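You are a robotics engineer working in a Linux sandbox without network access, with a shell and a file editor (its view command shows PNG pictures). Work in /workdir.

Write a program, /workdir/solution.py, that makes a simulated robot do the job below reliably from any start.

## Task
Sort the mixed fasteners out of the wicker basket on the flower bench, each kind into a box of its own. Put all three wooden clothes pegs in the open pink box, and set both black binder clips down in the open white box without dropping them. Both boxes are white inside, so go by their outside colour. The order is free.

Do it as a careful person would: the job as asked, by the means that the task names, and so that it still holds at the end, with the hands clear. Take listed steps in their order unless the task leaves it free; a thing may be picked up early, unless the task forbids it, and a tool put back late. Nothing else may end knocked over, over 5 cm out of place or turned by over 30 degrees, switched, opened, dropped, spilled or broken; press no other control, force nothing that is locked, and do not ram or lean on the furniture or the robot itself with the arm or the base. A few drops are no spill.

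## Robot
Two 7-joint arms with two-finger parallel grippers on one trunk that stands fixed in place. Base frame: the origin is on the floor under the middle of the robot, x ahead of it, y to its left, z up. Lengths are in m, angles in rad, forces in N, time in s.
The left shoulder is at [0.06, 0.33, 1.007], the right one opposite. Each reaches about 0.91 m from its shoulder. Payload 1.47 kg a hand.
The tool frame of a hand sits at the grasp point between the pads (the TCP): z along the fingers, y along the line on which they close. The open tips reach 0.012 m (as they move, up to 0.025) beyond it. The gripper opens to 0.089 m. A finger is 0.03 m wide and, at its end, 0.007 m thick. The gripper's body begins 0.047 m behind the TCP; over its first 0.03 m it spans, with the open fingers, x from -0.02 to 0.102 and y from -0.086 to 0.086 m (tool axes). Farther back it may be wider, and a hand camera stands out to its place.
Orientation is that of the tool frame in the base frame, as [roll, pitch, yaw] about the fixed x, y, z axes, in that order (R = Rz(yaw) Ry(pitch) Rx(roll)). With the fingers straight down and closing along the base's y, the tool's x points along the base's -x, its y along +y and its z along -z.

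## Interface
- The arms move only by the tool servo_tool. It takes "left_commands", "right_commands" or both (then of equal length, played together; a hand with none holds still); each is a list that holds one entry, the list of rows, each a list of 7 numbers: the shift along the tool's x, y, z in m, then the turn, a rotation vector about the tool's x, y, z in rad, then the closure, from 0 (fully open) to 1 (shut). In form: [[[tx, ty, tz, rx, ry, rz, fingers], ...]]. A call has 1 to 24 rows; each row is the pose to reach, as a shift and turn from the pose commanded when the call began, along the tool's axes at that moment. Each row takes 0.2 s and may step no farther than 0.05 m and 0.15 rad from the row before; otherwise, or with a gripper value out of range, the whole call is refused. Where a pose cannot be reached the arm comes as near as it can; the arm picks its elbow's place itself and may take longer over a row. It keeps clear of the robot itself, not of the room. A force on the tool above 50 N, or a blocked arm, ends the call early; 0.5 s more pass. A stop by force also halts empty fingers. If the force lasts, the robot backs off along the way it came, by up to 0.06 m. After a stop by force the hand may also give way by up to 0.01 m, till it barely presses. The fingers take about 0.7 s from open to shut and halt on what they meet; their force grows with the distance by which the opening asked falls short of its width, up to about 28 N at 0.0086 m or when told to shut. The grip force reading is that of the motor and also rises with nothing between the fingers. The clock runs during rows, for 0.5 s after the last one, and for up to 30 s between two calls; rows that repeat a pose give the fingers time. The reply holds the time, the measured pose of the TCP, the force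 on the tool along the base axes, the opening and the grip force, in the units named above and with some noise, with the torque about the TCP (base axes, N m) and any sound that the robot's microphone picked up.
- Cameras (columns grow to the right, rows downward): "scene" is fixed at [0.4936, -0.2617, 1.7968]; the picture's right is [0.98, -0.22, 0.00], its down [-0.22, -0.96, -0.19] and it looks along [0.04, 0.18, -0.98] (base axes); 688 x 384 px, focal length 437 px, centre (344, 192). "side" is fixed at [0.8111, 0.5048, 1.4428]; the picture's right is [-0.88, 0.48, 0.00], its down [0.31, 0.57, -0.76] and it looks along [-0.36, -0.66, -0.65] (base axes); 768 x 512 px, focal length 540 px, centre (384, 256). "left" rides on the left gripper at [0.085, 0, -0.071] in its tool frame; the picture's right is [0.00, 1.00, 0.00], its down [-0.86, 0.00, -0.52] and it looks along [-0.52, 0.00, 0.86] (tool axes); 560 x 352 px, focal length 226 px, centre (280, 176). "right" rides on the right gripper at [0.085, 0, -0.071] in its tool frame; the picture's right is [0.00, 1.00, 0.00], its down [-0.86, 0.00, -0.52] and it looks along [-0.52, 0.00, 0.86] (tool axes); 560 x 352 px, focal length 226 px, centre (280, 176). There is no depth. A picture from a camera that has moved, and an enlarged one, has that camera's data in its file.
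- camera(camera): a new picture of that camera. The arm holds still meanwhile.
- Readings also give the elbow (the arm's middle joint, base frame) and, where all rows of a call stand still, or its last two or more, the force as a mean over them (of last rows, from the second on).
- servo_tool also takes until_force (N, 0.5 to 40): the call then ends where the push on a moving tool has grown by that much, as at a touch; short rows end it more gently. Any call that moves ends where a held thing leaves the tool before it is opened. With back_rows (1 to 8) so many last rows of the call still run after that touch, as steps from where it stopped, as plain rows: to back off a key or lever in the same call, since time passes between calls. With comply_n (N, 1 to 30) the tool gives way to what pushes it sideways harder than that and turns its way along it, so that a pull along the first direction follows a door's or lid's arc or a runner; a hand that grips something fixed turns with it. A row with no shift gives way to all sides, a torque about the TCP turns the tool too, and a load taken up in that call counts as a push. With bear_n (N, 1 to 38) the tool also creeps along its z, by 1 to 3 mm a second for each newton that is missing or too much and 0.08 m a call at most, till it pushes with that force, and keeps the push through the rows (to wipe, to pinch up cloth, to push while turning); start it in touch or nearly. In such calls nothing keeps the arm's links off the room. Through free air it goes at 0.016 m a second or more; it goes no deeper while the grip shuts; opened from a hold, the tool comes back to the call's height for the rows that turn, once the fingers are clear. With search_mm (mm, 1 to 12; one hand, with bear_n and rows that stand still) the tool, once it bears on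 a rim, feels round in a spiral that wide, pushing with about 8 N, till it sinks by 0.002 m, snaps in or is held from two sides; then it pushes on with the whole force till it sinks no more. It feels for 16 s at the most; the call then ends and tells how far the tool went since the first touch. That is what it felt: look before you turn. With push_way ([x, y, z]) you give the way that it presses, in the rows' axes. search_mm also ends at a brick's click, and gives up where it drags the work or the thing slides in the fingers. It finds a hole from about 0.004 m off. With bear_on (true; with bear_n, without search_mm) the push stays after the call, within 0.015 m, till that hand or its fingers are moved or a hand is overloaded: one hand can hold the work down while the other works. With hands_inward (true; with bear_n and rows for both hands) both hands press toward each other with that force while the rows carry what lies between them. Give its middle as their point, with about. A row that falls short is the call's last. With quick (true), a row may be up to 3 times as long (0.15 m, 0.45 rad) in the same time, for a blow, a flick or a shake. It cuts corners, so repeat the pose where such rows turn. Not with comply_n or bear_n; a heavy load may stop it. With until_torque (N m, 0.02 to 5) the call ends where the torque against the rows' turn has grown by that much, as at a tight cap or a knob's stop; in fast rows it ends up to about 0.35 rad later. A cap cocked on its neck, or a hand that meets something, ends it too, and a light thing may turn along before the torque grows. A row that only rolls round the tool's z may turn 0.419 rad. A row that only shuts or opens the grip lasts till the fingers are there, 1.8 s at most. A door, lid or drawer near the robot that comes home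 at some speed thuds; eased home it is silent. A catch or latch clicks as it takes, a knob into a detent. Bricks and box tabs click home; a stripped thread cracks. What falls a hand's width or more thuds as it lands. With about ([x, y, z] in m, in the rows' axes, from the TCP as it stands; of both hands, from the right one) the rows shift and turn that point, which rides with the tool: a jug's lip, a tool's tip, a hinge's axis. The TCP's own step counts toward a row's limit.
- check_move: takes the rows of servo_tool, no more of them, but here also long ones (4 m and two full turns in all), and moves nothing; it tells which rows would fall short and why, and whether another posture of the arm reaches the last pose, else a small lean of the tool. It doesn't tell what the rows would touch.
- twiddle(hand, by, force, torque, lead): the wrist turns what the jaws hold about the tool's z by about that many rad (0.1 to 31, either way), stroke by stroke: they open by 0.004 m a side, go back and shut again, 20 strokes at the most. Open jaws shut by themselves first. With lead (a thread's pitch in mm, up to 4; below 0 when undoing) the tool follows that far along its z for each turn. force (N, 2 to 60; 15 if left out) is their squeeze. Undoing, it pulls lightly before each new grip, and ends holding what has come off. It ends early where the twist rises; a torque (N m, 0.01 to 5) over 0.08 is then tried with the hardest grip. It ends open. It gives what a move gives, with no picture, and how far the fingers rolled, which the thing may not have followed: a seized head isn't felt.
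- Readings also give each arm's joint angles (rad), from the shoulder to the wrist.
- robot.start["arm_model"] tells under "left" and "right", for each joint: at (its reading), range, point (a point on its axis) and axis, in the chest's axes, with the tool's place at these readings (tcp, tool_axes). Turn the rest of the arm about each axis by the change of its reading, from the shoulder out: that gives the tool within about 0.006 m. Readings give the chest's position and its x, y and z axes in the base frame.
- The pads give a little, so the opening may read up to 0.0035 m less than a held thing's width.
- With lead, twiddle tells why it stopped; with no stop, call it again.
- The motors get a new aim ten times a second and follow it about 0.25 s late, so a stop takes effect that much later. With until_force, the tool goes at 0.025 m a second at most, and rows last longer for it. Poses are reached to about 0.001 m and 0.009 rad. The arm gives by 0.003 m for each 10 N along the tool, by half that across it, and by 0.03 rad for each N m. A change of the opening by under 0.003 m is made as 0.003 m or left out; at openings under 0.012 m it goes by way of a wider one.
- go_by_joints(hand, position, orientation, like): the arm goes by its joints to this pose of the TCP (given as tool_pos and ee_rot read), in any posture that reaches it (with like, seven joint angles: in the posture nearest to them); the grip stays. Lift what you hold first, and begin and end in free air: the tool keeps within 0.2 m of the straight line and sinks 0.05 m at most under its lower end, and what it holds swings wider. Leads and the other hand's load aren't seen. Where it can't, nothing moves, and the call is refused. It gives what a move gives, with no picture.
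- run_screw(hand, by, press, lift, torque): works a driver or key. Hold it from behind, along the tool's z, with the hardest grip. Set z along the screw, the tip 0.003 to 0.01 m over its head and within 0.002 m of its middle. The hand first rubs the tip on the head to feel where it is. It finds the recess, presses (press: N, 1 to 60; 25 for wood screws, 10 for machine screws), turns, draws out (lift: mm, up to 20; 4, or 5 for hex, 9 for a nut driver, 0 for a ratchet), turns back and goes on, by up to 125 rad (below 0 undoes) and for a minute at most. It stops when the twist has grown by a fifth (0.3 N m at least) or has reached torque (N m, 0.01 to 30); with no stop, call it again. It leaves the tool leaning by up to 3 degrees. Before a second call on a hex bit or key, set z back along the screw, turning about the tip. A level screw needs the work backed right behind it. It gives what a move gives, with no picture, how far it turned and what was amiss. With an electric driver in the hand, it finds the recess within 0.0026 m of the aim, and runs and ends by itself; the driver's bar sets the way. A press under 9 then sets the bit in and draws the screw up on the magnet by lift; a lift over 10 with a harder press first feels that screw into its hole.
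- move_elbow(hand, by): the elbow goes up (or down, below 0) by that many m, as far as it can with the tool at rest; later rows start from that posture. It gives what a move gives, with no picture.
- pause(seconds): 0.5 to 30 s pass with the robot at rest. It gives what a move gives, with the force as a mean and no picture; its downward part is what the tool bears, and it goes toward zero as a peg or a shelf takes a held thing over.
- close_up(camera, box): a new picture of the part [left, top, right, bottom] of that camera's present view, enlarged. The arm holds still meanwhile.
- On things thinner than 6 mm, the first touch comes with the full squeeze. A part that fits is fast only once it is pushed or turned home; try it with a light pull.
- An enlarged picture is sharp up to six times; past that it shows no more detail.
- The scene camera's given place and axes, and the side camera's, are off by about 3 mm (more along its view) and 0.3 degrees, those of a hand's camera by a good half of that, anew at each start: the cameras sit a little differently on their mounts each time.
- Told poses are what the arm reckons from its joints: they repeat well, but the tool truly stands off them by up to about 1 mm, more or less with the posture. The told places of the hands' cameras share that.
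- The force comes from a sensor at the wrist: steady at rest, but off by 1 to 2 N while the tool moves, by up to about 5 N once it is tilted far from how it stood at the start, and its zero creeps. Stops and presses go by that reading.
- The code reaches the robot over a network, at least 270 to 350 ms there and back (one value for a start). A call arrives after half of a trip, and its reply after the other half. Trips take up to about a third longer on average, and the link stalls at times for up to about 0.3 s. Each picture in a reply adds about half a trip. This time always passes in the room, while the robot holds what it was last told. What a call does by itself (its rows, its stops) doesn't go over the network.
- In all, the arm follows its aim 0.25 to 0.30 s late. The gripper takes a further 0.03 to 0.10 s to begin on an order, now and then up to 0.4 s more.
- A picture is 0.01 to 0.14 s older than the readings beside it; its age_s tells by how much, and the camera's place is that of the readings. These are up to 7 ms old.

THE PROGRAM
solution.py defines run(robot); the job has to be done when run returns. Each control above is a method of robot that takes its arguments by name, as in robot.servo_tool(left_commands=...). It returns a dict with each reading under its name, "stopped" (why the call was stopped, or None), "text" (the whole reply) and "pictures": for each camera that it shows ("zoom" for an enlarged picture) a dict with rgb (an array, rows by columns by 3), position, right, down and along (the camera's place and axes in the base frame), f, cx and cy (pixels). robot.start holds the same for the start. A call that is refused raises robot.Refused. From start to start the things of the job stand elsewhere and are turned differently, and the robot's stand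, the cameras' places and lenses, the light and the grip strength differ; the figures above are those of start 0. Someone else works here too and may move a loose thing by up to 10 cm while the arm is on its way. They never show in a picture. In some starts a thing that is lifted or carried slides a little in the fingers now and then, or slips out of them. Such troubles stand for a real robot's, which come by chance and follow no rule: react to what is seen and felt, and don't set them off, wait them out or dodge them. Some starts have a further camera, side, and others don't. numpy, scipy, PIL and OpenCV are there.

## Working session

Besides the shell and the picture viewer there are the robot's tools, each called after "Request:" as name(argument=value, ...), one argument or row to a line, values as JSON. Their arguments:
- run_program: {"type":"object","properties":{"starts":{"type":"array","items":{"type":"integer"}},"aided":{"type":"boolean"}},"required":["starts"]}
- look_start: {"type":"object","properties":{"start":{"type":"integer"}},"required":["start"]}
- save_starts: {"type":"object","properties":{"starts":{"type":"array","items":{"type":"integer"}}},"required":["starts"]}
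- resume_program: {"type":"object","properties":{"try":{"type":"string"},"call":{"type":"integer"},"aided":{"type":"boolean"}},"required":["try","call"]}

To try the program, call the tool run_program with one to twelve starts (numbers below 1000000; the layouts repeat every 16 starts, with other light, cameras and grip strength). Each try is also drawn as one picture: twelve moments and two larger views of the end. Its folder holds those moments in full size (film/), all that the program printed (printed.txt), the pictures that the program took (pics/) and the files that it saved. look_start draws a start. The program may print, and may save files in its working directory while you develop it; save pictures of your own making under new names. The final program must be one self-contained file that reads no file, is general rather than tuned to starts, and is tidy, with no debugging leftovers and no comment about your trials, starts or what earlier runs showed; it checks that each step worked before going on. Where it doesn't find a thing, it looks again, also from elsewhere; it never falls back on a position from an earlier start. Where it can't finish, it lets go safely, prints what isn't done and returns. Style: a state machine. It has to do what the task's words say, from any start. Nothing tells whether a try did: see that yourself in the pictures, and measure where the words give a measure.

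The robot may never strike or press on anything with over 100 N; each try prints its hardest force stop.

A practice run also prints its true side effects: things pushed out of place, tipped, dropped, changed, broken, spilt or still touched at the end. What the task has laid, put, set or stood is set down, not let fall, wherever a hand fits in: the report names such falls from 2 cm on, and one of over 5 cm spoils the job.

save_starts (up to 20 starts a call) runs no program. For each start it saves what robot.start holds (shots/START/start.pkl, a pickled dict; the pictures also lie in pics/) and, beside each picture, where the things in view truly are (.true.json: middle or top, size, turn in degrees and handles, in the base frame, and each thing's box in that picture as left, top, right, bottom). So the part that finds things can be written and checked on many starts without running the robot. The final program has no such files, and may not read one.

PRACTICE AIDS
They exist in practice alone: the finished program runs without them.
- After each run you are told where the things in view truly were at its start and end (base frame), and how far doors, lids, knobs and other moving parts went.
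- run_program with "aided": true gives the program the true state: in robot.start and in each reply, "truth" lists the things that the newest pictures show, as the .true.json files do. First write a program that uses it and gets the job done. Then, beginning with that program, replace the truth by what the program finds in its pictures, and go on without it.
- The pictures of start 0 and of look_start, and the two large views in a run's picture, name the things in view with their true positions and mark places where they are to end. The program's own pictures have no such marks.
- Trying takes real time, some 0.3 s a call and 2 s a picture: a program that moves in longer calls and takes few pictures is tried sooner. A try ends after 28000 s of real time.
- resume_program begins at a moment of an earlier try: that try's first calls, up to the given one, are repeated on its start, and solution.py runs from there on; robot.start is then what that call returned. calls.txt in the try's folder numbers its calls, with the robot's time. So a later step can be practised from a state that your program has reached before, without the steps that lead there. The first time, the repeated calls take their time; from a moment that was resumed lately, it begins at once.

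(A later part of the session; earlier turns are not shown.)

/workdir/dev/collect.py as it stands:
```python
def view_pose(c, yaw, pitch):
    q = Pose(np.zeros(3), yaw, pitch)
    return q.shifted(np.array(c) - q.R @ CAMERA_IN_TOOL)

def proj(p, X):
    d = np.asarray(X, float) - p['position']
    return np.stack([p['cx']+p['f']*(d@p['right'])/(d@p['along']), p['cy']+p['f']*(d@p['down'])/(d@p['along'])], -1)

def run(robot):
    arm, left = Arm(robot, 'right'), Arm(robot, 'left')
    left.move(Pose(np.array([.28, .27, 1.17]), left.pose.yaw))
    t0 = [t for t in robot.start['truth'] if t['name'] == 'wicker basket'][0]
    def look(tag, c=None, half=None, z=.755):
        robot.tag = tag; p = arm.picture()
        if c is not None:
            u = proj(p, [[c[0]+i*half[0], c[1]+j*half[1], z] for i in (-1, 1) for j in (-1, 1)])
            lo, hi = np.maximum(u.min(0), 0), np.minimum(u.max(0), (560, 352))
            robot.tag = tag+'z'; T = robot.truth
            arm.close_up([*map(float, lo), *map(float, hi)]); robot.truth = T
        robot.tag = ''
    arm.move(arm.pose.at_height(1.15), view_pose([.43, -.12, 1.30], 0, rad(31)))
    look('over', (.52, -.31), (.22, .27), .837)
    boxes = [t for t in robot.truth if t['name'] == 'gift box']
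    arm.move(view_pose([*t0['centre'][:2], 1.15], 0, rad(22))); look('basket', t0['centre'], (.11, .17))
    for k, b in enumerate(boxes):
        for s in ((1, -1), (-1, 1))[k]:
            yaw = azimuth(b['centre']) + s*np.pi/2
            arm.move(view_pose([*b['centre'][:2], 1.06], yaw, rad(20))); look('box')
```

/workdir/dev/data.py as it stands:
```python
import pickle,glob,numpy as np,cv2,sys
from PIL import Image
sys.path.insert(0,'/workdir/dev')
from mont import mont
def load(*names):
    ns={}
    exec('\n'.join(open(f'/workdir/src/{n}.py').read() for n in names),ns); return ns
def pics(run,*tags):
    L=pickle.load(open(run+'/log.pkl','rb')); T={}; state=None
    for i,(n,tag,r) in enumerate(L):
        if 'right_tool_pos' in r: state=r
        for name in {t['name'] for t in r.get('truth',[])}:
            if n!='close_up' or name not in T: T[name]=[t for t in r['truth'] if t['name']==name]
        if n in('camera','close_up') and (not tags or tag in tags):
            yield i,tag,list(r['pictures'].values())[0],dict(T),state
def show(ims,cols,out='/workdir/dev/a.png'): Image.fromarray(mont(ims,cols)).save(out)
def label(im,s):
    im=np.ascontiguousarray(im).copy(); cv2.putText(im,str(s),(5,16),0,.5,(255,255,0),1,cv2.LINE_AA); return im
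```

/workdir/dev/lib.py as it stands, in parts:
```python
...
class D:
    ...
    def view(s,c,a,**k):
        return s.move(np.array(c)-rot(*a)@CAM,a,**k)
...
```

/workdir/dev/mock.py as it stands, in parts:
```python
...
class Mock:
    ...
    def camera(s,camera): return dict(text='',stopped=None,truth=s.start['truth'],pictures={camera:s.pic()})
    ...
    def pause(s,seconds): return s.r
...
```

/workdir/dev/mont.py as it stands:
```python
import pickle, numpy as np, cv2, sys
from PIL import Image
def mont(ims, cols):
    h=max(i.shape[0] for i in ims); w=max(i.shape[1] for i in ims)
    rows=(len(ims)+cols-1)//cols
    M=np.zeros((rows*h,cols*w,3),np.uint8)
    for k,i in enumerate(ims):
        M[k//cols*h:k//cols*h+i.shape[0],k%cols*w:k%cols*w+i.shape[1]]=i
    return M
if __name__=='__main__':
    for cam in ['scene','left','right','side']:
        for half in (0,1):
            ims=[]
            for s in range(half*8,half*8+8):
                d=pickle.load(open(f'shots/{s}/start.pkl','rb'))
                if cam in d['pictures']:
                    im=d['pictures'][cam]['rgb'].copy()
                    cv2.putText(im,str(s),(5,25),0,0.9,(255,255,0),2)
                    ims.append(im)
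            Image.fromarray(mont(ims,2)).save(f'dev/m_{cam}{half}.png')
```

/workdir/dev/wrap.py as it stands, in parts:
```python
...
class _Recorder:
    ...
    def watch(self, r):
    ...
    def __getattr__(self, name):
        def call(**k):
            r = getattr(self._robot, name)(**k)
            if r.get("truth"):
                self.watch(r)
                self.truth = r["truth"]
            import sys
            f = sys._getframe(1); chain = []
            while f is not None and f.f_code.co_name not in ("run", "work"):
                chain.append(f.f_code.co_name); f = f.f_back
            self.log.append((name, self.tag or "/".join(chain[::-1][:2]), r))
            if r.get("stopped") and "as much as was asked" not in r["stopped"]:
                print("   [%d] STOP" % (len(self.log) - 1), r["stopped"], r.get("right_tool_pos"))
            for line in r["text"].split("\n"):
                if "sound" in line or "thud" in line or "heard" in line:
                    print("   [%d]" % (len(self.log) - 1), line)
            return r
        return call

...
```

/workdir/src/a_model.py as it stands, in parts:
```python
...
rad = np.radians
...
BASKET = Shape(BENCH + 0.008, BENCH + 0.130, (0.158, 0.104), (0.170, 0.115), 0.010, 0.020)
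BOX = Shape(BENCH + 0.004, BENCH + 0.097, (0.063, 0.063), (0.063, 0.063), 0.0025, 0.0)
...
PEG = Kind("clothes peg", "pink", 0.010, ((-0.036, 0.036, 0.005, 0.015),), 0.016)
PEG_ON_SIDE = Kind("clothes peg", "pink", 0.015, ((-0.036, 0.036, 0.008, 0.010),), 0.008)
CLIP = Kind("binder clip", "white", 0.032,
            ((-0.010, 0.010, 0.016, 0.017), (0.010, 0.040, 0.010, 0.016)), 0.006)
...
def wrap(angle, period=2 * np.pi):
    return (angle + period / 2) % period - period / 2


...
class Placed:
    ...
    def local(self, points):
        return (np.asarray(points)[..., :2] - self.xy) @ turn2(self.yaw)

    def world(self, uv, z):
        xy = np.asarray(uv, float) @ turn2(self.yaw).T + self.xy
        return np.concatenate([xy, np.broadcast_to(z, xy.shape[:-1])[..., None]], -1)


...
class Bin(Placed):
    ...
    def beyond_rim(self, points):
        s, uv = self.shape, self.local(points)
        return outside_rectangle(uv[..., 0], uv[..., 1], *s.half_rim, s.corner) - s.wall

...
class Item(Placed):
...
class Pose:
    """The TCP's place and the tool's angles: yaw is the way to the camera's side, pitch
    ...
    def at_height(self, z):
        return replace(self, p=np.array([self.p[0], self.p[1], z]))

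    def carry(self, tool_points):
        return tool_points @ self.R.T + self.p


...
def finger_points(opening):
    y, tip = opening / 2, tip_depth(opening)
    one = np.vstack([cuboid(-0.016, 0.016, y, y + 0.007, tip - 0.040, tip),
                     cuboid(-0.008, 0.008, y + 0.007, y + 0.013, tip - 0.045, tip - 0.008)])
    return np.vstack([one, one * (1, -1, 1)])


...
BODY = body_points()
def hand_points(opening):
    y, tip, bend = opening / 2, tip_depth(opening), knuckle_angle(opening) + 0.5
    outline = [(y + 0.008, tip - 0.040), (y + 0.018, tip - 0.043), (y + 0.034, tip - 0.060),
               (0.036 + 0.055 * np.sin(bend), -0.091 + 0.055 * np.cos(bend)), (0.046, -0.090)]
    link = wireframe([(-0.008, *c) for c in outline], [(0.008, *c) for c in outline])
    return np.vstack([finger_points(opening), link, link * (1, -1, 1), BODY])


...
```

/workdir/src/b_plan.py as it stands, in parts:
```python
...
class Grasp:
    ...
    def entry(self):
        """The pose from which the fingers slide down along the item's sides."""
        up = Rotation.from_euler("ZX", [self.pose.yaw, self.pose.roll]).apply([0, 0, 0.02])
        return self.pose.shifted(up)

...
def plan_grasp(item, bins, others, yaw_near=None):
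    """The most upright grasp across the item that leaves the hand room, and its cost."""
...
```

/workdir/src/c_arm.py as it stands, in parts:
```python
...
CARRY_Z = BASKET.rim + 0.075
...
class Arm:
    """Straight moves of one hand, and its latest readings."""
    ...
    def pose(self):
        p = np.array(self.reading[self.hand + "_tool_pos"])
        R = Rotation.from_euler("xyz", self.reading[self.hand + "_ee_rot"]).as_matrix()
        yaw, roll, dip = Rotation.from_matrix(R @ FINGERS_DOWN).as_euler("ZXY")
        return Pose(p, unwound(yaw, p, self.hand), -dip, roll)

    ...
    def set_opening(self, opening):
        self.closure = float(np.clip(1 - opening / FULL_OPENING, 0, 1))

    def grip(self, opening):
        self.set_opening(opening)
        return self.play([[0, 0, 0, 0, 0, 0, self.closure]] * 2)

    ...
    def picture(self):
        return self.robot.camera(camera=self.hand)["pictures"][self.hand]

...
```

View /workdir/dev/a.png

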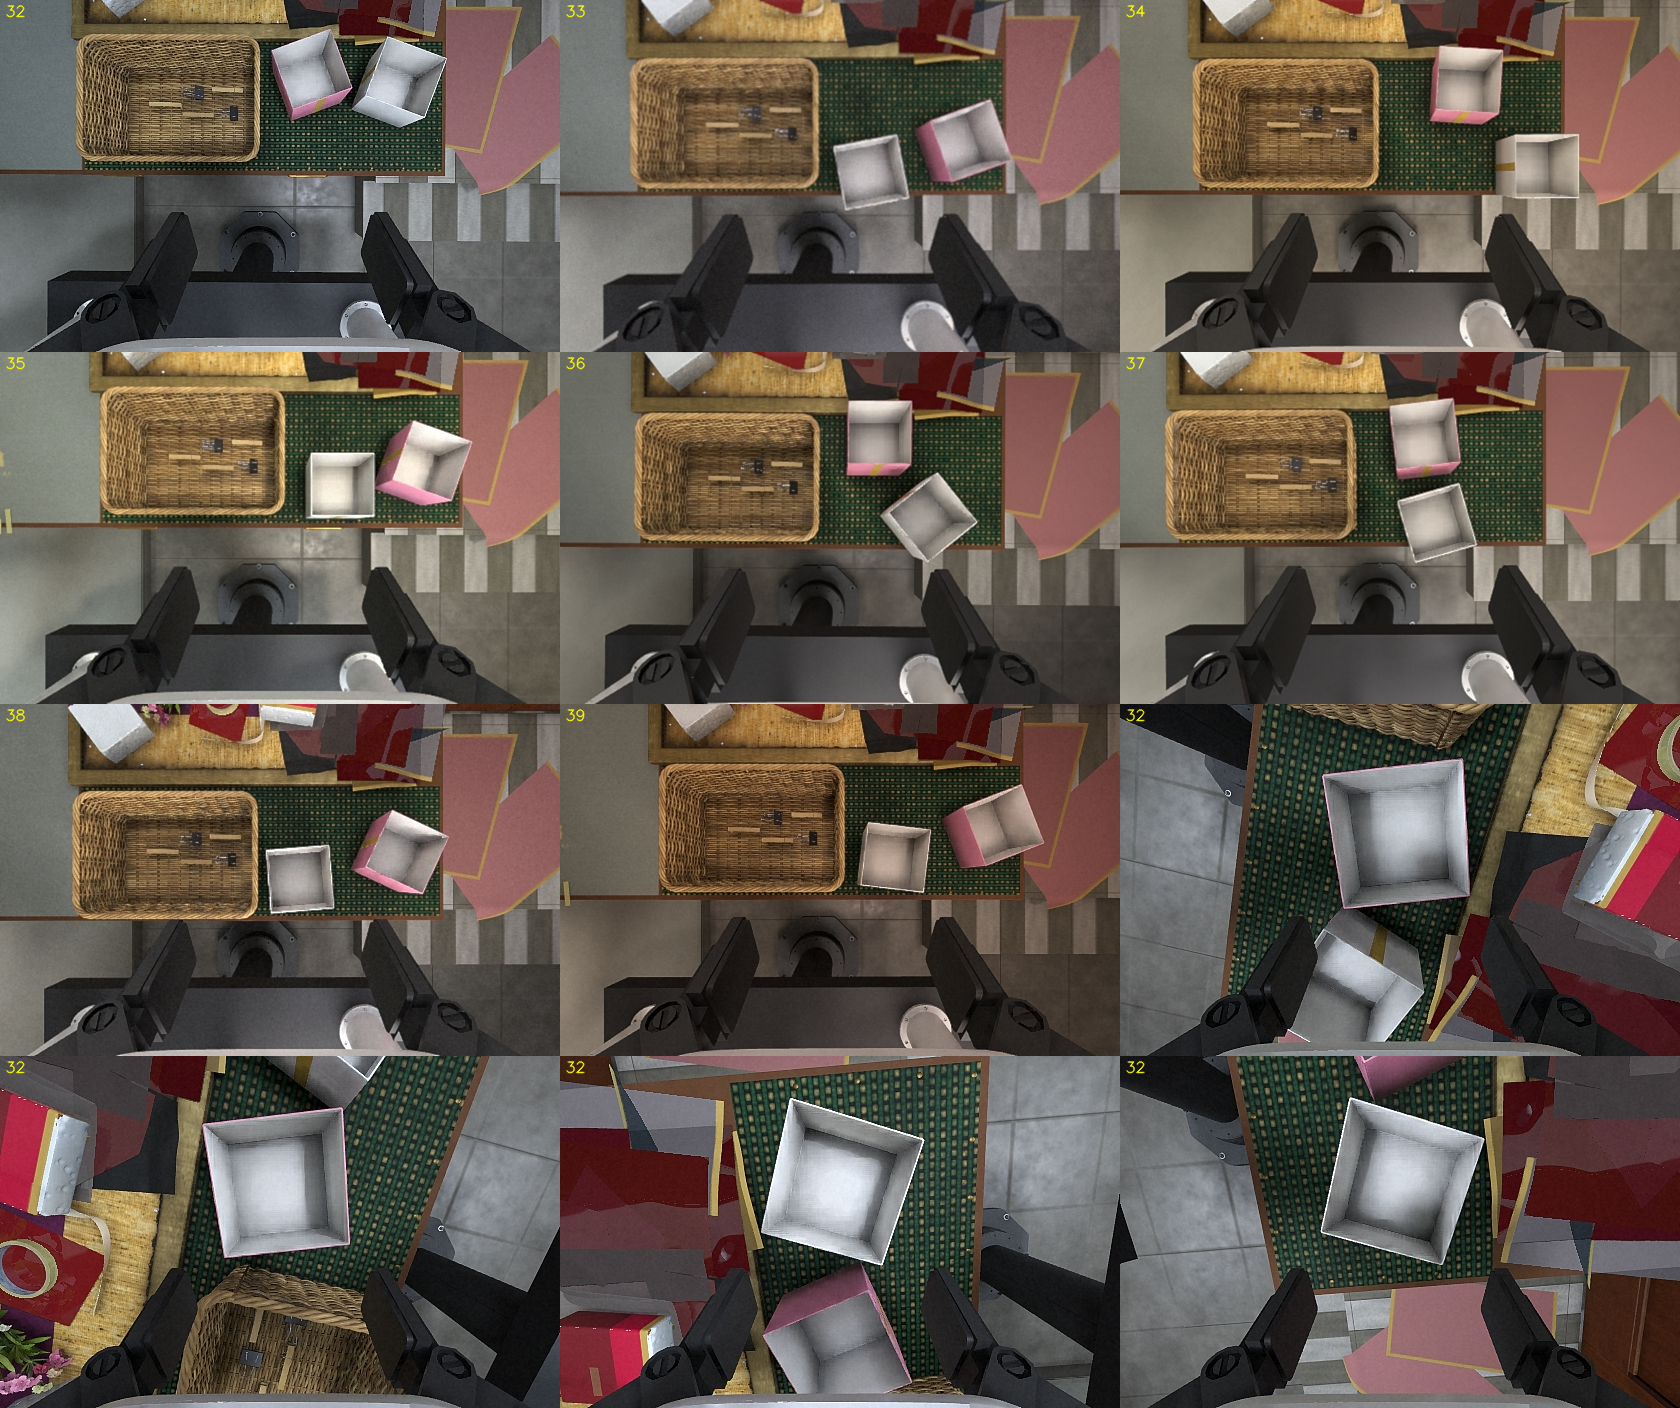

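```bash
cd /workdir; cat > src/d_see.py <<'E'


# ---------------------------------------------------------------- pictures

class View:
    """A picture with its camera. Solids are point sets that hide what lies behind them."""

    def __init__(self, picture, solids=(), camera_error=0.0):
        self.rgb = np.asarray(picture["rgb"], np.float32)
        self.position = np.asarray(picture["position"], float) + camera_error
        self.axes = np.array([picture["right"], picture["down"], picture["along"]], float)
        self.f, self.centre = picture["f"], np.array([picture["cx"], picture["cy"]])
        hidden = np.zeros(self.rgb.shape[:2], np.uint8)
        for solid in solids:
            outline = cv2.convexHull(self.project(solid).clip(-9000, 9000).astype(np.int32))
            cv2.fillConvexPoly(hidden, outline, 1)
        self.free = 1.0 - hidden.astype(np.float32)

    def project(self, points):
        own = (np.asarray(points, float) - self.position) @ self.axes.T
        return self.centre + self.f * own[..., :2] / np.maximum(own[..., 2:], 1e-3)

    def blurred(self, grain, z):
        """The picture without detail finer than the grain, at that height."""
        sigma = 0.45 * grain * self.f / max(self.position[2] - z, 0.05)
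        return cv2.GaussianBlur(self.rgb, (0, 0), max(sigma, 0.3))

    def sample(self, points, image=None):
        """The colours at a grid of points, and which of the points are in plain view."""
        at = (self.project(points) - 0.5).astype(np.float32)
        colours = cv2.remap(self.rgb if image is None else image, at, None, cv2.INTER_LINEAR,
                            borderMode=cv2.BORDER_REPLICATE)
        return colours, cv2.remap(self.free, at, None, cv2.INTER_LINEAR) > 0.99


def grid(half_u, half_v, grain):
    """Plane coordinates of a picture whose columns run along u and rows along v."""
    u, v = (np.arange(-n, n + 1) * grain for n in (round(half_u / grain), round(half_v / grain)))
    return np.stack(np.meshgrid(u, v), -1)


def ramp(x, zero, one):
    return np.clip((x - zero) / (one - zero), 0, 1)


def logarithm(rgb):
    return np.log(rgb + 12.0)


def box_mean(image, columns, rows):
    return cv2.blur(image.astype(np.float32), (int(columns) | 1, int(rows) | 1),
                    borderType=cv2.BORDER_CONSTANT)


def shifted(image, columns, rows):
    """At each pixel, the value that lies so many columns and rows away."""
    move = np.array([[1, 0, -columns], [0, 1, -rows]], np.float32)
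    return cv2.warpAffine(image, move, image.shape[1::-1])


def whitish(rgb):
    top = rgb.max(-1) + 1
    return ramp(rgb.min(-1) / top, 0.55, 0.70) * ramp(top, 35, 70)


def tan_coloured(rgb):
    r, g, b = np.moveaxis(logarithm(rgb), -1, 0)
    return ramp(r - b, 0.25, 0.45) * ramp(r - g, 0.0, 0.08) * ramp(g - b, 0.05, 0.15)


# ---------------------------------------------------------------- finding the containers

def rim_outline(shape):
    """Half sizes and height of the rim's outer edge."""
    return np.add(shape.half_rim, shape.wall), shape.rim - shape.wall / 2 * (shape is BASKET)


def rim_candidates(view, shape, middle, radius):
    """Places where four straight edges at rim height enclose the right colour, best first."""
    half, z = rim_outline(shape)
    grain, colour = (0.004, tan_coloured) if shape is BASKET else (0.0025, whitish)
    image, (hu, hv) = view.blurred(grain, z), half / grain
    uv = grid(*[radius + half.max() + 0.01] * 2, grain)
    near, found = np.linalg.norm(uv, axis=-1) < radius, []
    for yaw in rad(np.arange(0, 180 if shape is BASKET else 90, 3)):
        frame = Placed(middle, yaw)
        rgb, seen = view.sample(frame.world(uv, z), image)
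        level, inner = logarithm(rgb), cv2.erode(seen.astype(np.float32), np.ones((3, 3)))
        score = box_mean(np.where(seen, colour(rgb), 0.6), 1.8 * hu, 1.8 * hv) ** 4
        for du, dv in ((1, 0), (0, 1)):
            slope = cv2.Sobel(level, -1, du, dv, scale=0.125) * inner[..., None]
            edge = np.linalg.norm(box_mean(slope, 1 + 12 * dv, 1 + 12 * du), axis=-1)
            edge = np.where(inner > 0, edge / (edge + 0.12), 0.2)
            edge = cv2.dilate(edge, np.ones((1 + 2 * dv, 1 + 2 * du)))
            edge = box_mean(edge, 1 + 1.6 * hu * dv, 1 + 1.6 * hv * du)
            score *= np.sqrt(shifted(edge, hu * du, hv * dv) * shifted(edge, -hu * du, -hv * dv))
        score *= near
        peaks = (score == cv2.dilate(score, np.ones((21, 21)))) & (score > 0.04)
        found += [(float(s), Bin(frame.world(at, z)[:2], yaw, shape))
                  for s, at in zip(score[peaks], uv[peaks])]
    kept = []
    for score, candidate in sorted(found, key=lambda c: -c[0]):
        if all(np.linalg.norm(candidate.xy - k.xy) > 1.7 * half.min() for _, k in kept):
            kept.append((score, candidate))
    return kept


def fit_rim(view, guess):
    """Lay the rim's outline on the edges near it. Gives the container, by how much it looks
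    too large, and the share of the outline that found its edge."""
    half, z = rim_outline(guess.shape)
    normals = np.repeat([(1, 0), (0, 1), (-1, 0), (0, -1)], 6, axis=0)
    tangents = normals[:, ::-1] * (-1, 1)
    lengths = (np.abs(tangents) @ half - guess.shape.corner * 1.5 - 0.004) / 3
    places = normals * half + tangents * (np.tile(np.arange(6) - 2.5, 4) * lengths)[:, None]
    lever = places[:, 0] * normals[:, 1] - places[:, 1] * normals[:, 0]
    design = np.column_stack([normals, lever, np.ones(24)])
    image, fit, excess = view.blurred(guess.shape.wall / 5, z), guess, 0.0
    for span in (0.009, 0.005, 0.003):
        offsets, weights = np.zeros(24), np.zeros(24)
        across = excess + np.arange(-span, span + 1e-6, 0.00025)
        for k in range(24):
            along = np.linspace(-0.5, 0.5, 25)[:, None, None] * lengths[k] * tangents[k]
            rgb, seen = view.sample(
                fit.world(places[k] + along + across[:, None] * normals[k], z), image)
            if seen.all():
                profile = np.sqrt(rgb).mean(0)
                slope = ndimage.gaussian_filter1d(profile, 2, axis=0, order=1, mode="nearest")
                edge = np.linalg.norm(np.minimum(slope, 0), axis=-1)
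                edge *= 1 - 0.5 * ((across - excess) / span) ** 2
                offsets[k], weights[k] = across[edge.argmax()], min(edge.max() / 0.15, 1)
        step = optimize.least_squares(
            lambda x: np.append(weights * (design @ x - offsets), x * (0.05, 0.05, 0.005, 0.3)),
            np.zeros(4), loss="cauchy", f_scale=span / 6, x_scale=0.001).x
        fit, excess = Bin(fit.world(step[:2], z)[:2], fit.yaw + step[2], fit.shape), step[3]
    on_edge = np.abs(design @ step - offsets) < 0.0008 + guess.shape.wall / 8
    return fit, excess, float(np.mean(on_edge * (weights > 0.3)))


def pinkness(view, box):
    """How much redder than its inside the box's outside is; None if no outer wall shows."""
    half, rim = rim_outline(BOX)
    inside = np.median(view.sample(box.world(grid(0.05, 0.05, 0.005), rim))[0], (0, 1))
    eye, colours = box.local(view.position), []
    for normal in np.array([(1, 0), (0, 1), (-1, 0), (0, -1)]):
        if eye @ normal - half[0] > 0.12 * (view.position[2] - rim):
            wall = grid(0.055, 0.012, 0.004)
            rgb, seen = view.sample(box.world(normal * half + wall[..., :1] * normal[::-1],
                                              rim - 0.030 + wall[..., 1]))
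            colours += list(logarithm(rgb[seen]) - logarithm(inside))
    if len(colours) < 60:
        return None
    r, g, _ = np.median(colours, 0)
    return r - g
E
cat > dev/t_bins.py <<'E'
import sys,time; sys.path.insert(0,'/workdir/dev')
from data import *
globals().update(load('a_model','b_plan','c_arm','d_see'))
def solids(s):
    class R: start=s
    a=Arm(R,'right'); pts=hand_points(a.width)[:-len(BODY)]; out=[]
    for sg in(1,-1):
        h=pts[pts[:,1]*sg>0]; f=finger_points(a.width); f=f[f[:,1]*sg>0]
        out+= [a.pose.carry(f), a.pose.carry(h[len(f):])]
    return out
def tb(T,name,shape): return [Bin(np.array(t['centre'][:2]),rad(t['yaw']),shape) for t in T[name]]
def err(b,ts):
    t=min(ts,key=lambda t:np.linalg.norm(t.xy-b.xy))
    return ((b.xy-t.xy)*1000).round(1), round(np.degrees(wrap(b.yaw-t.yaw,np.pi/2)),1)
if __name__=='__main__':
  for run in sorted(glob.glob('runs/011_*')+glob.glob('runs/010_*')):
    for i,tag,p,T,s in pics(run,'over'):
        v=View(p,solids(s)); t0=time.time()
        c=rim_candidates(v,BOX,np.array([.52,-.2]),.42); t1=time.time()
        print(run[-7:],'box',[round(s,2) for s,b in c[:4]],end=' ')
        for sc,b in c[:2]:
            f,e,q=fit_rim(v,b); k=pinkness(v,f); print(*err(f,tb(T,'gift box',BOX)),round(e*1e3,1),round(q,2),k if k is None else round(float(k),2),end=' | ')
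        c=rim_candidates(v,BASKET,np.array([.52,0]),.4)
        f,e,q=fit_rim(v,c[0][1]); print('basket',[round(s,2) for s,b in c[:3]],*err(f,tb(T,'wicker basket',BASKET)),round(e*1e3,1),round(q,2),round(time.time()-t0,1))
E
python3 dev/t_bins.py
```

```text
_start1 box [0.7, 0.65, 0.41, 0.16] [1.  1.9] -0.3 2.0 1.0 None | [0.8 0.9] 0.1 1.3 1.0 0.42 | basket [0.59] [1.2 3.3] -0.1 0.5 1.0 1.8
_start3 box [0.77, 0.59, 0.35, 0.3] [3.8 0.9] -0.3 1.0 1.0 0.0 | [ 3.8 -0.4] -0.0 0.3 0.96 0.32 | basket [0.54] [-0.6 -5.3] -0.2 -7.2 1.0 1.7
_start4 box [0.69, 0.66, 0.31, 0.16] [-0.1  0.4] 0.1 0.3 0.92 0.32 | [-0.2  0.4] 0.3 0.7 0.96 -0.02 | basket [0.62] [-0.9  0.7] 0.0 -0.7 1.0 1.7
_start6 box [0.78, 0.56, 0.15, 0.11] [0.6 2.1] 0.8 1.1 1.0 None | [0.5 5.7] 0.2 0.5 0.75 0.3 | basket [0.43] [-1.4 -1.8] 0.2 -2.4 1.0 1.7
start32 box [0.63, 0.59, 0.45, 0.19] [-1.8  1.1] 0.2 -0.1 1.0 0.4 | [-1.5  2.5] -0.4 0.1 1.0 0.01 | basket [0.41] [18.2  0.1] 0.0 -1.5 1.0 1.6
start33 box [0.68, 0.61, 0.28, 0.19] [ 0.4 -1.7] -0.2 2.5 1.0 None | [ 0.9 -3.6] 0.5 1.9 0.96 0.42 | basket [0.54] [0.1 1.1] -0.0 1.3 1.0 1.6
start34 box [0.56, 0.52, 0.34, 0.17] [-2.5  0.8] 0.5 0.5 0.96 0.36 | [-2.2  2.9] 0.1 0.3 0.92 0.02 | basket [0.59] [-1.2  0.6] -0.2 -0.7 1.0 1.6
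start35 box [0.74, 0.57, 0.32, 0.23] [-6.  -0.7] 0.2 0.8 0.88 -0.01 | [-5.6  1.5] 0.4 -0.5 0.92 0.35 | basket [0.52] [-5.  -4.2] -0.1 -2.8 1.0 1.6
start36 box [0.65, 0.63, 0.19, 0.18] [-2.   4.9] -0.3 4.1 0.92 -0.01 | [-2.9  0.7] 0.2 1.5 0.75 0.33 | basket [0.57] [-2.2 -0.5] -0.1 -1.2 1.0 1.7
start37 box [0.73, 0.64, 0.35, 0.19] [ 1.7 -1.4] 0.2 1.9 1.0 None | [ 1.5 -0.9] -0.3 1.6 0.92 0.38 | basket [0.54] [ 0.3 -6.9] 0.0 0.1 0.92 1.7
start38 box [0.82, 0.61, 0.27, 0.22] [-0.8  0.9] 0.6 0.7 1.0 None | [-0.9  1.8] -0.1 0.1 0.92 0.33 | basket [0.57] [-1.4 -0.1] 0.0 -1.3 0.92 1.7
start39 box [0.74, 0.65, 0.23, 0.2] [-0.2 -1. ] 0.3 0.6 1.0 None | [-0.4  0. ] 0.1 0.0 1.0 0.4 | basket [0.59] [-0.3 -1.6] 0.0 -1.1 1.0 1.7
```

```bash
cd /workdir; cat > dev/t_bins2.py <<'E'
from t_bins import *
for run in sorted(glob.glob('runs/011_*')):
    out=[]
    for i,tag,p,T,s in pics(run,'over','box','basket'):
        v=View(p,solids(s))
        if tag=='over':
            c=rim_candidates(v,BOX,np.array([.52,-.2]),.42); print(run[-2:],'third',c[2][1].xy.round(2),round(c[2][0],2),round(fit_rim(v,c[2][1])[2],2)); continue
        sh,name=(BOX,'gift box') if tag=='box' else (BASKET,'wicker basket')
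        c=rim_candidates(v,sh,v.position[:2],.12); f,e,q=fit_rim(v,c[0][1]); d,a=err(f,tb(T,name,sh))
        rt=v.axes[0,:2]; fw=np.array([-rt[1],rt[0]])
        print('   ',tag,[round(s,2) for s,b in c[:2]],'fw,right',(d@fw).round(1),(d@rt).round(1),'yaw',a,'exc',round(e*1e3,1),round(q,2))
E
cd dev; sed -i 's#glob.glob(.runs#glob.glob('"'"'/workdir/runs#g' t_bins.py t_bins2.py; python3 t_bins2.py
```

```text
32 third [ 0.3  -0.22] 0.45 0.75
    basket [0.35] fw,right -0.7 -0.8 yaw -0.1 exc -2.4 0.92
    box [0.79, 0.08] fw,right 0.3 -1.5 yaw 0.3 exc -0.7 1.0
    box [0.8] fw,right -0.5 0.1 yaw 0.3 exc -0.7 1.0
    box [0.78, 0.06] fw,right -0.6 0.2 yaw -0.4 exc -0.7 1.0
    box [0.75, 0.07] fw,right 0.1 -1.7 yaw -0.5 exc -0.7 1.0
33 third [ 0.29 -0.22] 0.28 0.67
    basket [0.55] fw,right 0.1 0.9 yaw 0.0 exc 2.8 0.92
    box [0.76, 0.12] fw,right 0.8 -0.7 yaw 0.6 exc 2.0 1.0
    box [0.78, 0.13] fw,right 2.8 0.4 yaw 0.6 exc 1.9 1.0
    box [0.73, 0.14] fw,right 2.4 0.8 yaw -0.2 exc 2.1 1.0
    box [0.73, 0.16] fw,right 0.9 -0.9 yaw -0.2 exc 2.1 1.0
34 third [ 0.29 -0.22] 0.34 0.67
    basket [0.6] fw,right -1.6 -0.7 yaw -0.3 exc -0.9 0.92
    box [0.76] fw,right 2.7 -0.8 yaw 0.3 exc 0.1 1.0
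    box [0.77] fw,right -1.6 3.0 yaw 0.3 exc -0.1 1.0
    box [0.74, 0.16] fw,right -1.0 3.1 yaw 0.2 exc 0.3 1.0
    box [0.72, 0.3] fw,right 1.9 -1.0 yaw 0.2 exc 0.4 1.0
35 third [ 0.3  -0.22] 0.32 0.79
    basket [0.57] fw,right -3.4 2.3 yaw -0.1 exc -2.8 0.92
    box [0.78, 0.06] fw,right -3.9 -0.5 yaw 0.3 exc -1.0 1.0
    box [0.78, 0.12] fw,right -0.6 1.2 yaw 0.4 exc -1.0 1.0
    box [0.77, 0.14] fw,right -1.1 1.6 yaw -0.1 exc -0.8 1.0
    box [0.74, 0.14] fw,right -3.7 -0.7 yaw -0.1 exc -0.7 1.0
36 third [ 0.14 -0.18] 0.19 0.25
    basket [0.6] fw,right -2.3 -0.2 yaw -0.1 exc -0.7 0.92
    box [0.75, 0.06] fw,right -2.3 -1.6 yaw -0.1 exc 0.0 1.0
    box [0.77, 0.07] fw,right -1.6 0.1 yaw -0.0 exc -0.1 1.0
    box [0.8, 0.24] fw,right -1.6 -0.6 yaw 0.2 exc 0.2 1.0
    box [0.79, 0.18] fw,right -2.5 -0.8 yaw 0.1 exc 0.2 1.0
37 third [ 0.3  -0.19] 0.35 0.5
    basket [0.59] fw,right 0.7 1.1 yaw 0.2 exc 1.4 0.92
    box [0.8, 0.16] fw,right 2.5 0.6 yaw -0.2 exc 1.3 1.0
    box [0.81, 0.13] fw,right 0.8 1.5 yaw -0.2 exc 1.2 1.0
    box [0.77, 0.25] fw,right 0.6 1.2 yaw 0.1 exc 1.4 1.0
    box [0.76, 0.06] fw,right 2.1 1.1 yaw 0.2 exc 1.4 1.0
38 third [ 0.3 -0.2] 0.27 0.75
    basket [0.58] fw,right -1.4 -1.2 yaw 0.0 exc -1.5 0.92
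    box [0.78, 0.12] fw,right -2.8 -0.3 yaw -0.1 exc -0.4 1.0
    box [0.79, 0.15] fw,right -1.3 -1.4 yaw -0.0 exc -0.4 1.0
    box [0.8, 0.1] fw,right -1.1 -1.4 yaw 0.6 exc -0.2 1.0
    box [0.8, 0.1] fw,right -2.7 -0.8 yaw 0.6 exc -0.2 1.0
39 third [ 0.15 -0.18] 0.23 0.29
    basket [0.6] fw,right 0.3 1.4 yaw -0.1 exc -1.0 0.92
    box [0.8, 0.05] fw,right -0.2 1.2 yaw 0.1 exc -0.1 1.0
    box [0.79] fw,right 0.4 0.9 yaw 0.1 exc -0.1 1.0
    box [0.77, 0.36] fw,right 0.6 1.2 yaw 0.3 exc -0.0 1.0
    box [0.76, 0.36] fw,right -0.6 1.6 yaw 0.3 exc -0.1 1.0
```

```bash
cd /workdir; python3 - <<'E'
import re
s=open('src/d_see.py').read()
old=s[s.index("            edge = np.linalg.norm(box_mean(slope"):s.index("        score *= near")]
new='''            slope = box_mean(slope, 1 + 12 * dv, 1 + 12 * du)
            for side in (-1, 1):
                edge = np.linalg.norm(np.maximum(-side * slope, 0), axis=-1)
                edge = np.where(inner > 0, edge / (edge + 0.12), 0.2)
                edge = cv2.dilate(edge, np.ones((1 + 2 * dv, 1 + 2 * du)))
                edge = box_mean(edge, 1 + 1.6 * hu * dv, 1 + 1.6 * hv * du)
                score *= np.sqrt(np.abs(shifted(edge, side * hu * du, side * hv * dv)))
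'''
s=s.replace(old,new).replace("self.free = 1.0 - hidden.astype(np.float32)","margin = np.ones((int(self.f / 25) | 1,) * 2)\n        self.free = 1.0 - cv2.dilate(hidden, margin).astype(np.float32)")
open('src/d_see.py','w').write(s)
E
cd dev; python3 t_bins.py | cut -c1-200
python3 - <<'E'
from t_bins import *
ims=[]
for run in sorted(glob.glob('/workdir/runs/011_*')):
    for i,tag,p,T,s in pics(run,'basketz'):
        v=View(p,solids(s)); b=tb(T,'wicker basket',BASKET)[0]
        rgb,seen=v.sample(b.world(grid(.14,.07,.0005)+(0,.02),.762)); ims.append(label(rgb.astype(np.uint8),run[-2:]))
for run in sorted(glob.glob('/workdir/runs/010_*')):
    for i,tag,p,T,s in list(pics(run,'afterz'))[-3:]:
        v=View(p,solids(s)); b=min(tb(T,'gift box',BOX),key=lambda b:np.linalg.norm(b.xy-s['right_tool_pos'][:2]))
        rgb,seen=v.sample(b.world(grid(.07,.07,.0005),.755)); rgb[~seen]*=.5; ims.append(label(rgb.astype(np.uint8),run[-2:]))
ims=ims[:8]+[np.hstack(ims[k:k+2])[:,:561] for k in range(8,len(ims),2)]
show(ims,3)
E
```

```text
_start1 box [0.7, 0.65, 0.23, 0.13] [1. 2.] -0.4 2.0 1.0 None | [0.8 0.9] 0.1 1.3 1.0 0.42 | basket [0.55] [1.2 3.3] -0.1 0.4 1.0 2.1
_start3 box [0.77, 0.46, 0.31, 0.27] [3.8 0.9] -0.3 1.0 1.0 0.0 | [ 3.9 -0.3] -0.0 0.3 0.96 0.32 | basket [0.26] [6.7 2.7] -0.1 0.4 0.75 2.1
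_start4 box [0.64, 0.52, 0.17, 0.12] [-0.1  0.4] 0.1 0.2 0.96 0.32 | [-0.2  0.4] 0.2 0.6 0.96 -0.02 | basket [0.6] [-0.9  0.7] 0.0 -0.7 1.0 2.1
_start6 box [0.78, 0.49, 0.07] [0.6 2.1] 0.8 1.1 1.0 None | [0.5 5.7] 0.2 0.5 0.75 0.29 | basket [0.43] [-1.3 -1.8] 0.3 -2.5 1.0 2.2
start32 box [0.59, 0.48, 0.3, 0.12] [-1.8  1.1] 0.2 -0.1 1.0 0.4 | [-1.6  2.5] -0.4 0.1 1.0 0.01 | basket [0.4] [-1.2 -0. ] -0.0 -1.5 1.0 2.2
start33 box [0.67, 0.61, 0.13, 0.12] [ 0.4 -1.7] -0.2 2.5 1.0 None | [ 0.9 -3.6] 0.5 1.9 0.96 0.42 | basket [0.49, 0.05] [0.1 1.3] -0.0 1.3 1.0 2.3
start34 box [0.51, 0.5, 0.11, 0.1] [-2.2  2.9] 0.1 0.3 0.92 0.02 | [-2.5  0.8] 0.5 0.4 0.96 0.36 | basket [0.55, 0.05] [-1.2  0.6] -0.2 -0.6 1.0 2.3
start35 box [0.74, 0.49, 0.25, 0.16] [-6.  -0.7] 0.2 0.8 0.88 -0.01 | [-5.6  1.5] 0.4 -0.5 0.92 0.35 | basket [0.5] [-5.  -4.2] -0.1 -2.8 1.0 2.4
start36 box [0.57, 0.47, 0.14, 0.08] [-2.9  0.7] 0.1 1.5 0.75 0.33 | [-2.   4.9] -0.2 4.1 0.88 -0.01 | basket [0.55, 0.05] [-2.2 -0.6] -0.0 -1.2 1.0 2.3
start37 box [0.73, 0.63, 0.26, 0.11] [ 1.7 -1.4] 0.2 1.9 1.0 None | [ 1.6 -0.9] -0.2 1.5 0.92 0.38 | basket [0.53, 0.04] [0.2 1. ] 0.0 0.2 1.0 2.4
start38 box [0.82, 0.48, 0.24, 0.1] [-0.8  0.9] 0.6 0.7 1.0 None | [-0.9  1.7] -0.2 0.2 0.92 0.34 | basket [0.51] [-1.5 -0.1] 0.1 -1.3 0.88 2.4
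start39 box [0.74, 0.65, 0.1, 0.09] [-0.2 -1. ] 0.3 0.6 1.0 None | [-0.4  0. ] 0.1 0.0 1.0 0.4 | basket [0.56, 0.05] [-0.3 -1.6] -0.0 -1.0 1.0 2.2
```

View /workdir/dev/a.png

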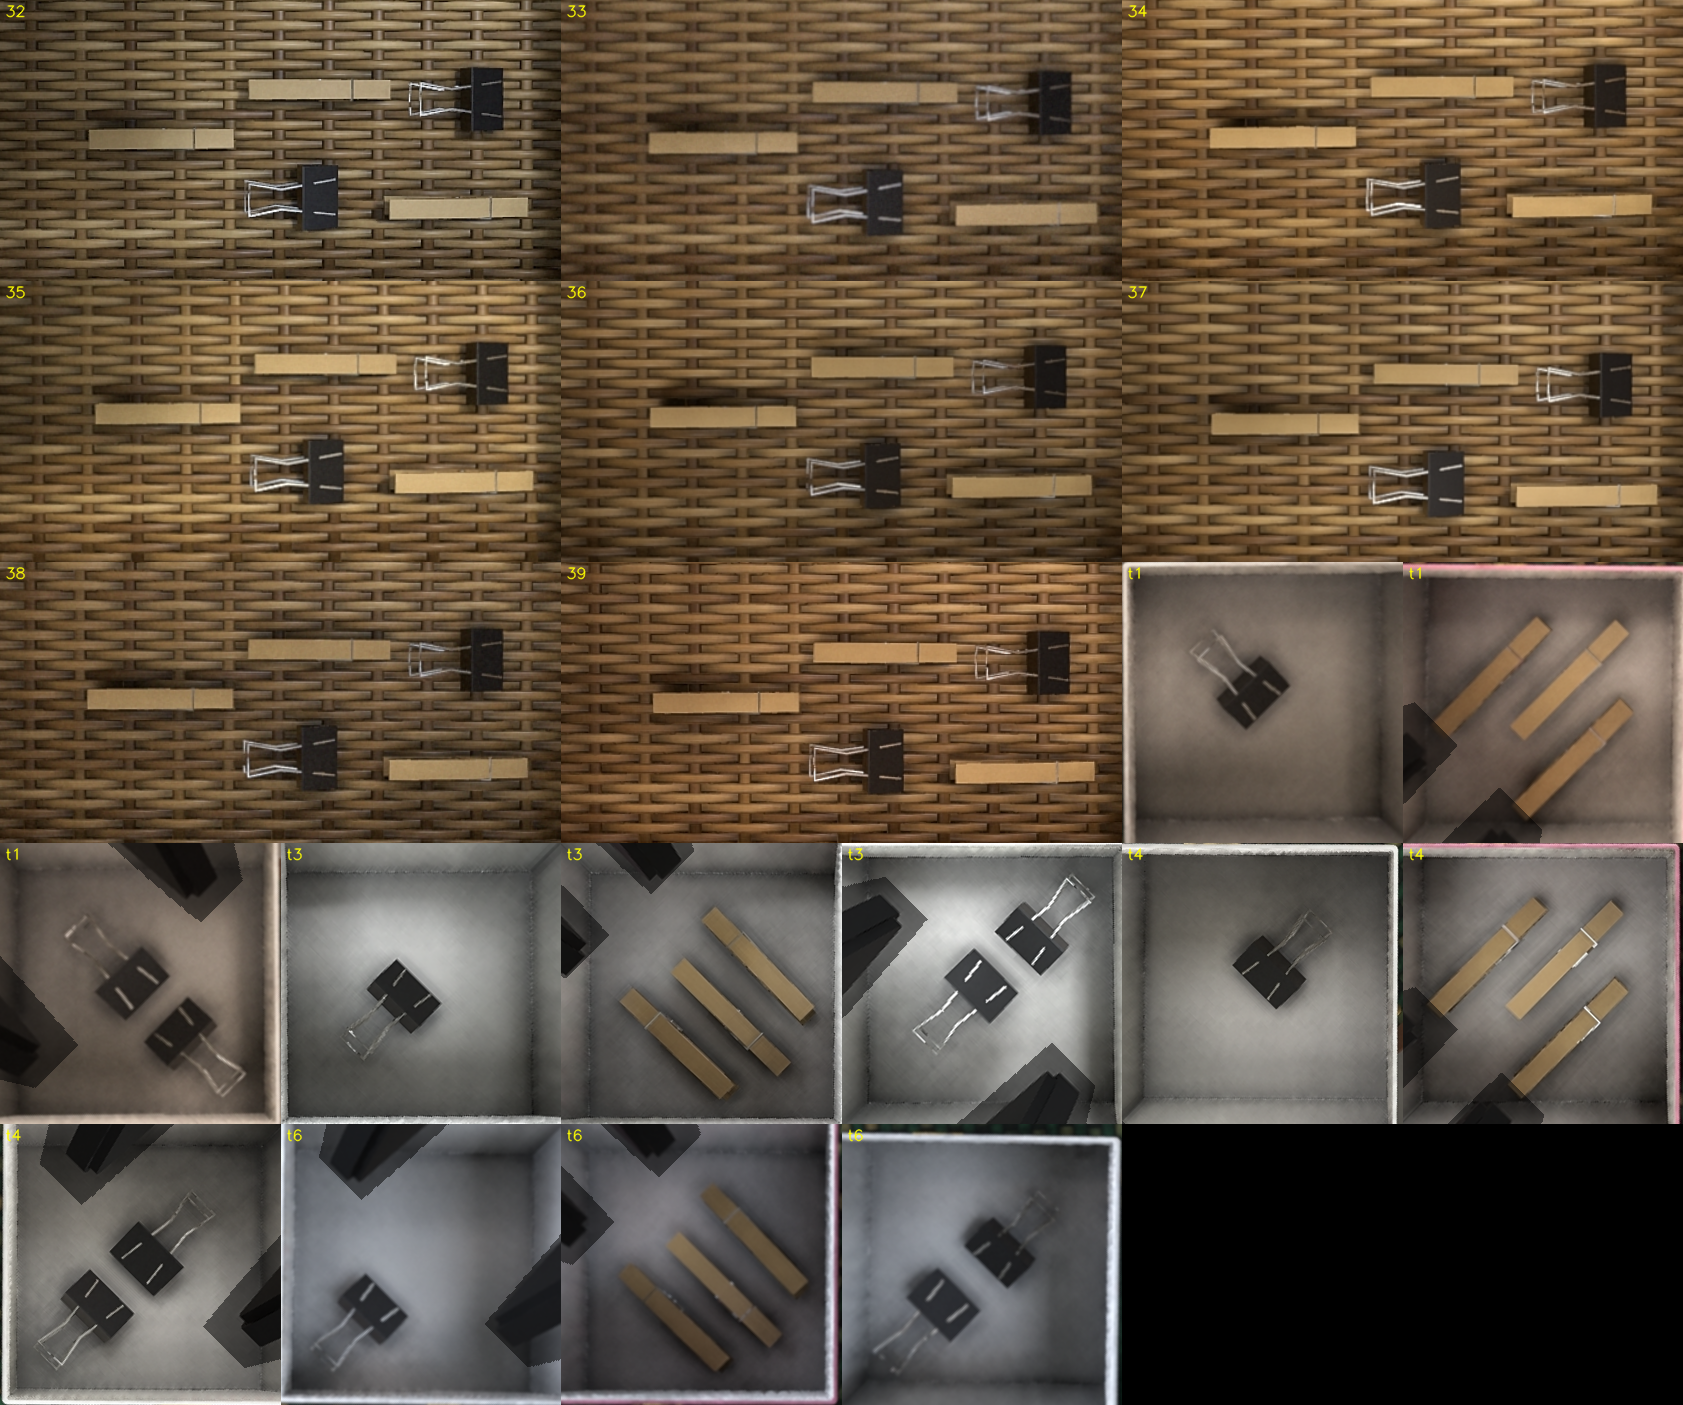

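```bash
cd /workdir; python3 - <<'E'
s=open('dev/collect.py').read()
head=s[:s.index("    arm.move(arm.pose.at_height(1.15)")]
body='''    rng = np.random.default_rng(int(abs(robot.start['right_tool_pos'][0])*1e4))
    arm.move(arm.pose.at_height(1.15), view_pose([.43, -.12, 1.30], 0, rad(31))); look('over')
    B = Bin(np.array(t0['centre'][:2]), rad(t0['yaw']), BASKET)
    bins = [B]+[Bin(np.array(t['centre'][:2]), rad(t['yaw']), BOX) for t in robot.truth if t['name'] == 'gift box']
    def items():
        out = []
        for t in robot.truth:
            if t['name'] in ('clothes peg', 'binder clip'):
                xy, yaw = np.array(t['centre'][:2]), rad(t['yaw'])+np.pi
                kind = CLIP if t['name'] == 'binder clip' else PEG_ON_SIDE if 45 < t['tilt'] < 135 else PEG
                if kind is CLIP: xy = xy-.016*np.array([np.cos(yaw), np.sin(yaw)])
                if B.beyond_rim(np.array([*xy, .75])) < 0: out.append(Item(xy, yaw, kind, BASKET.floor, 'basket', t['tilt']))
        return out
    for n in range(11):
        arm.set_opening(.0887); arm.move(view_pose([*B.xy, 1.15], 0, rad(22))); look('basket', B.xy, (.11, .17))
        all_ = items(); want = 'white' if n % 2 else 'pink'
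        plans = [plan_grasp(i, bins, [o for o in all_ if o is not i]) for i in all_ if i.kind.box == want]
        plans = [p for p in plans if p[0]]
        if not plans: continue
        g = plans[rng.integers(len(plans))][0]
        arm.set_opening(g.opening); arm.move(g.entry.at_height(CARRY_Z)); look('hover', g.item.xy, (.07, .07))
        arm.move(g.entry.shifted([0, 0, .02])); arm.move(g.entry, g.pose, step=.005, until_force=4); arm.grip(0)
        arm.move(g.entry, g.entry.at_height(CARRY_Z)); w = arm.width
        if n < 8:
            c = B.xy+rng.uniform(-.03, .03, 2); z = rng.uniform(.86, .93)
        else:
            cs = [np.array([B.xy[0]+rng.uniform(-.09, .09), rng.uniform(-.45, -.1)]) for _ in range(40)]
            c = max(cs, key=lambda c: min(b.beyond_rim(np.array([*c, .8])) for b in bins)); z = .89
        q = Pose(np.array([*c, CARRY_Z]), rng.uniform(-1, 1), rad(rng.uniform(0, 40)), rad(rng.uniform(-20, 20)))
        arm.move(q, q.at_height(z)); look('held'); arm.grip(w+.005); arm.move(q); robot.pause(seconds=.5)
        t = min([t for t in robot.truth if t['name'] == g.item.kind.name], key=lambda t: np.linalg.norm(t['centre'][:2]-c))
        print(want, g.item.score, 'w', w, 'z %.2f' % z, '->', (t['centre'][:2]-c).round(2), t['centre'][2], t['tilt'])
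        if n >= 8:
            arm.set_opening(.0887); arm.move(view_pose([*c, 1.12], 0, rad(22))); look('bench', c, (.11, .17))
'''
open('dev/collect2.py','w').write(head+body)
w=open('dev/wrap.py').read().replace("                self.watch(r)\n","").replace('''            for line in r["text"].split("\\n"):
                if "sound" in line or "thud" in line or "heard" in line:
                    print("   [%d]" % (len(self.log) - 1), line)
''','')
open('dev/wrap.py','w').write(w)
E
cat src/a_model.py src/b_plan.py src/c_arm.py dev/collect2.py dev/wrap.py > solution.py; python3 dev/mock.py 2 | tail -3
```

```text
white 0 w 0.0098 z 0.89 -> [0.09 0.24] 0.751 0
pink 0 w 0.0098 z 0.89 -> [0.14 0.19] 0.751 0
mock ok 107
```

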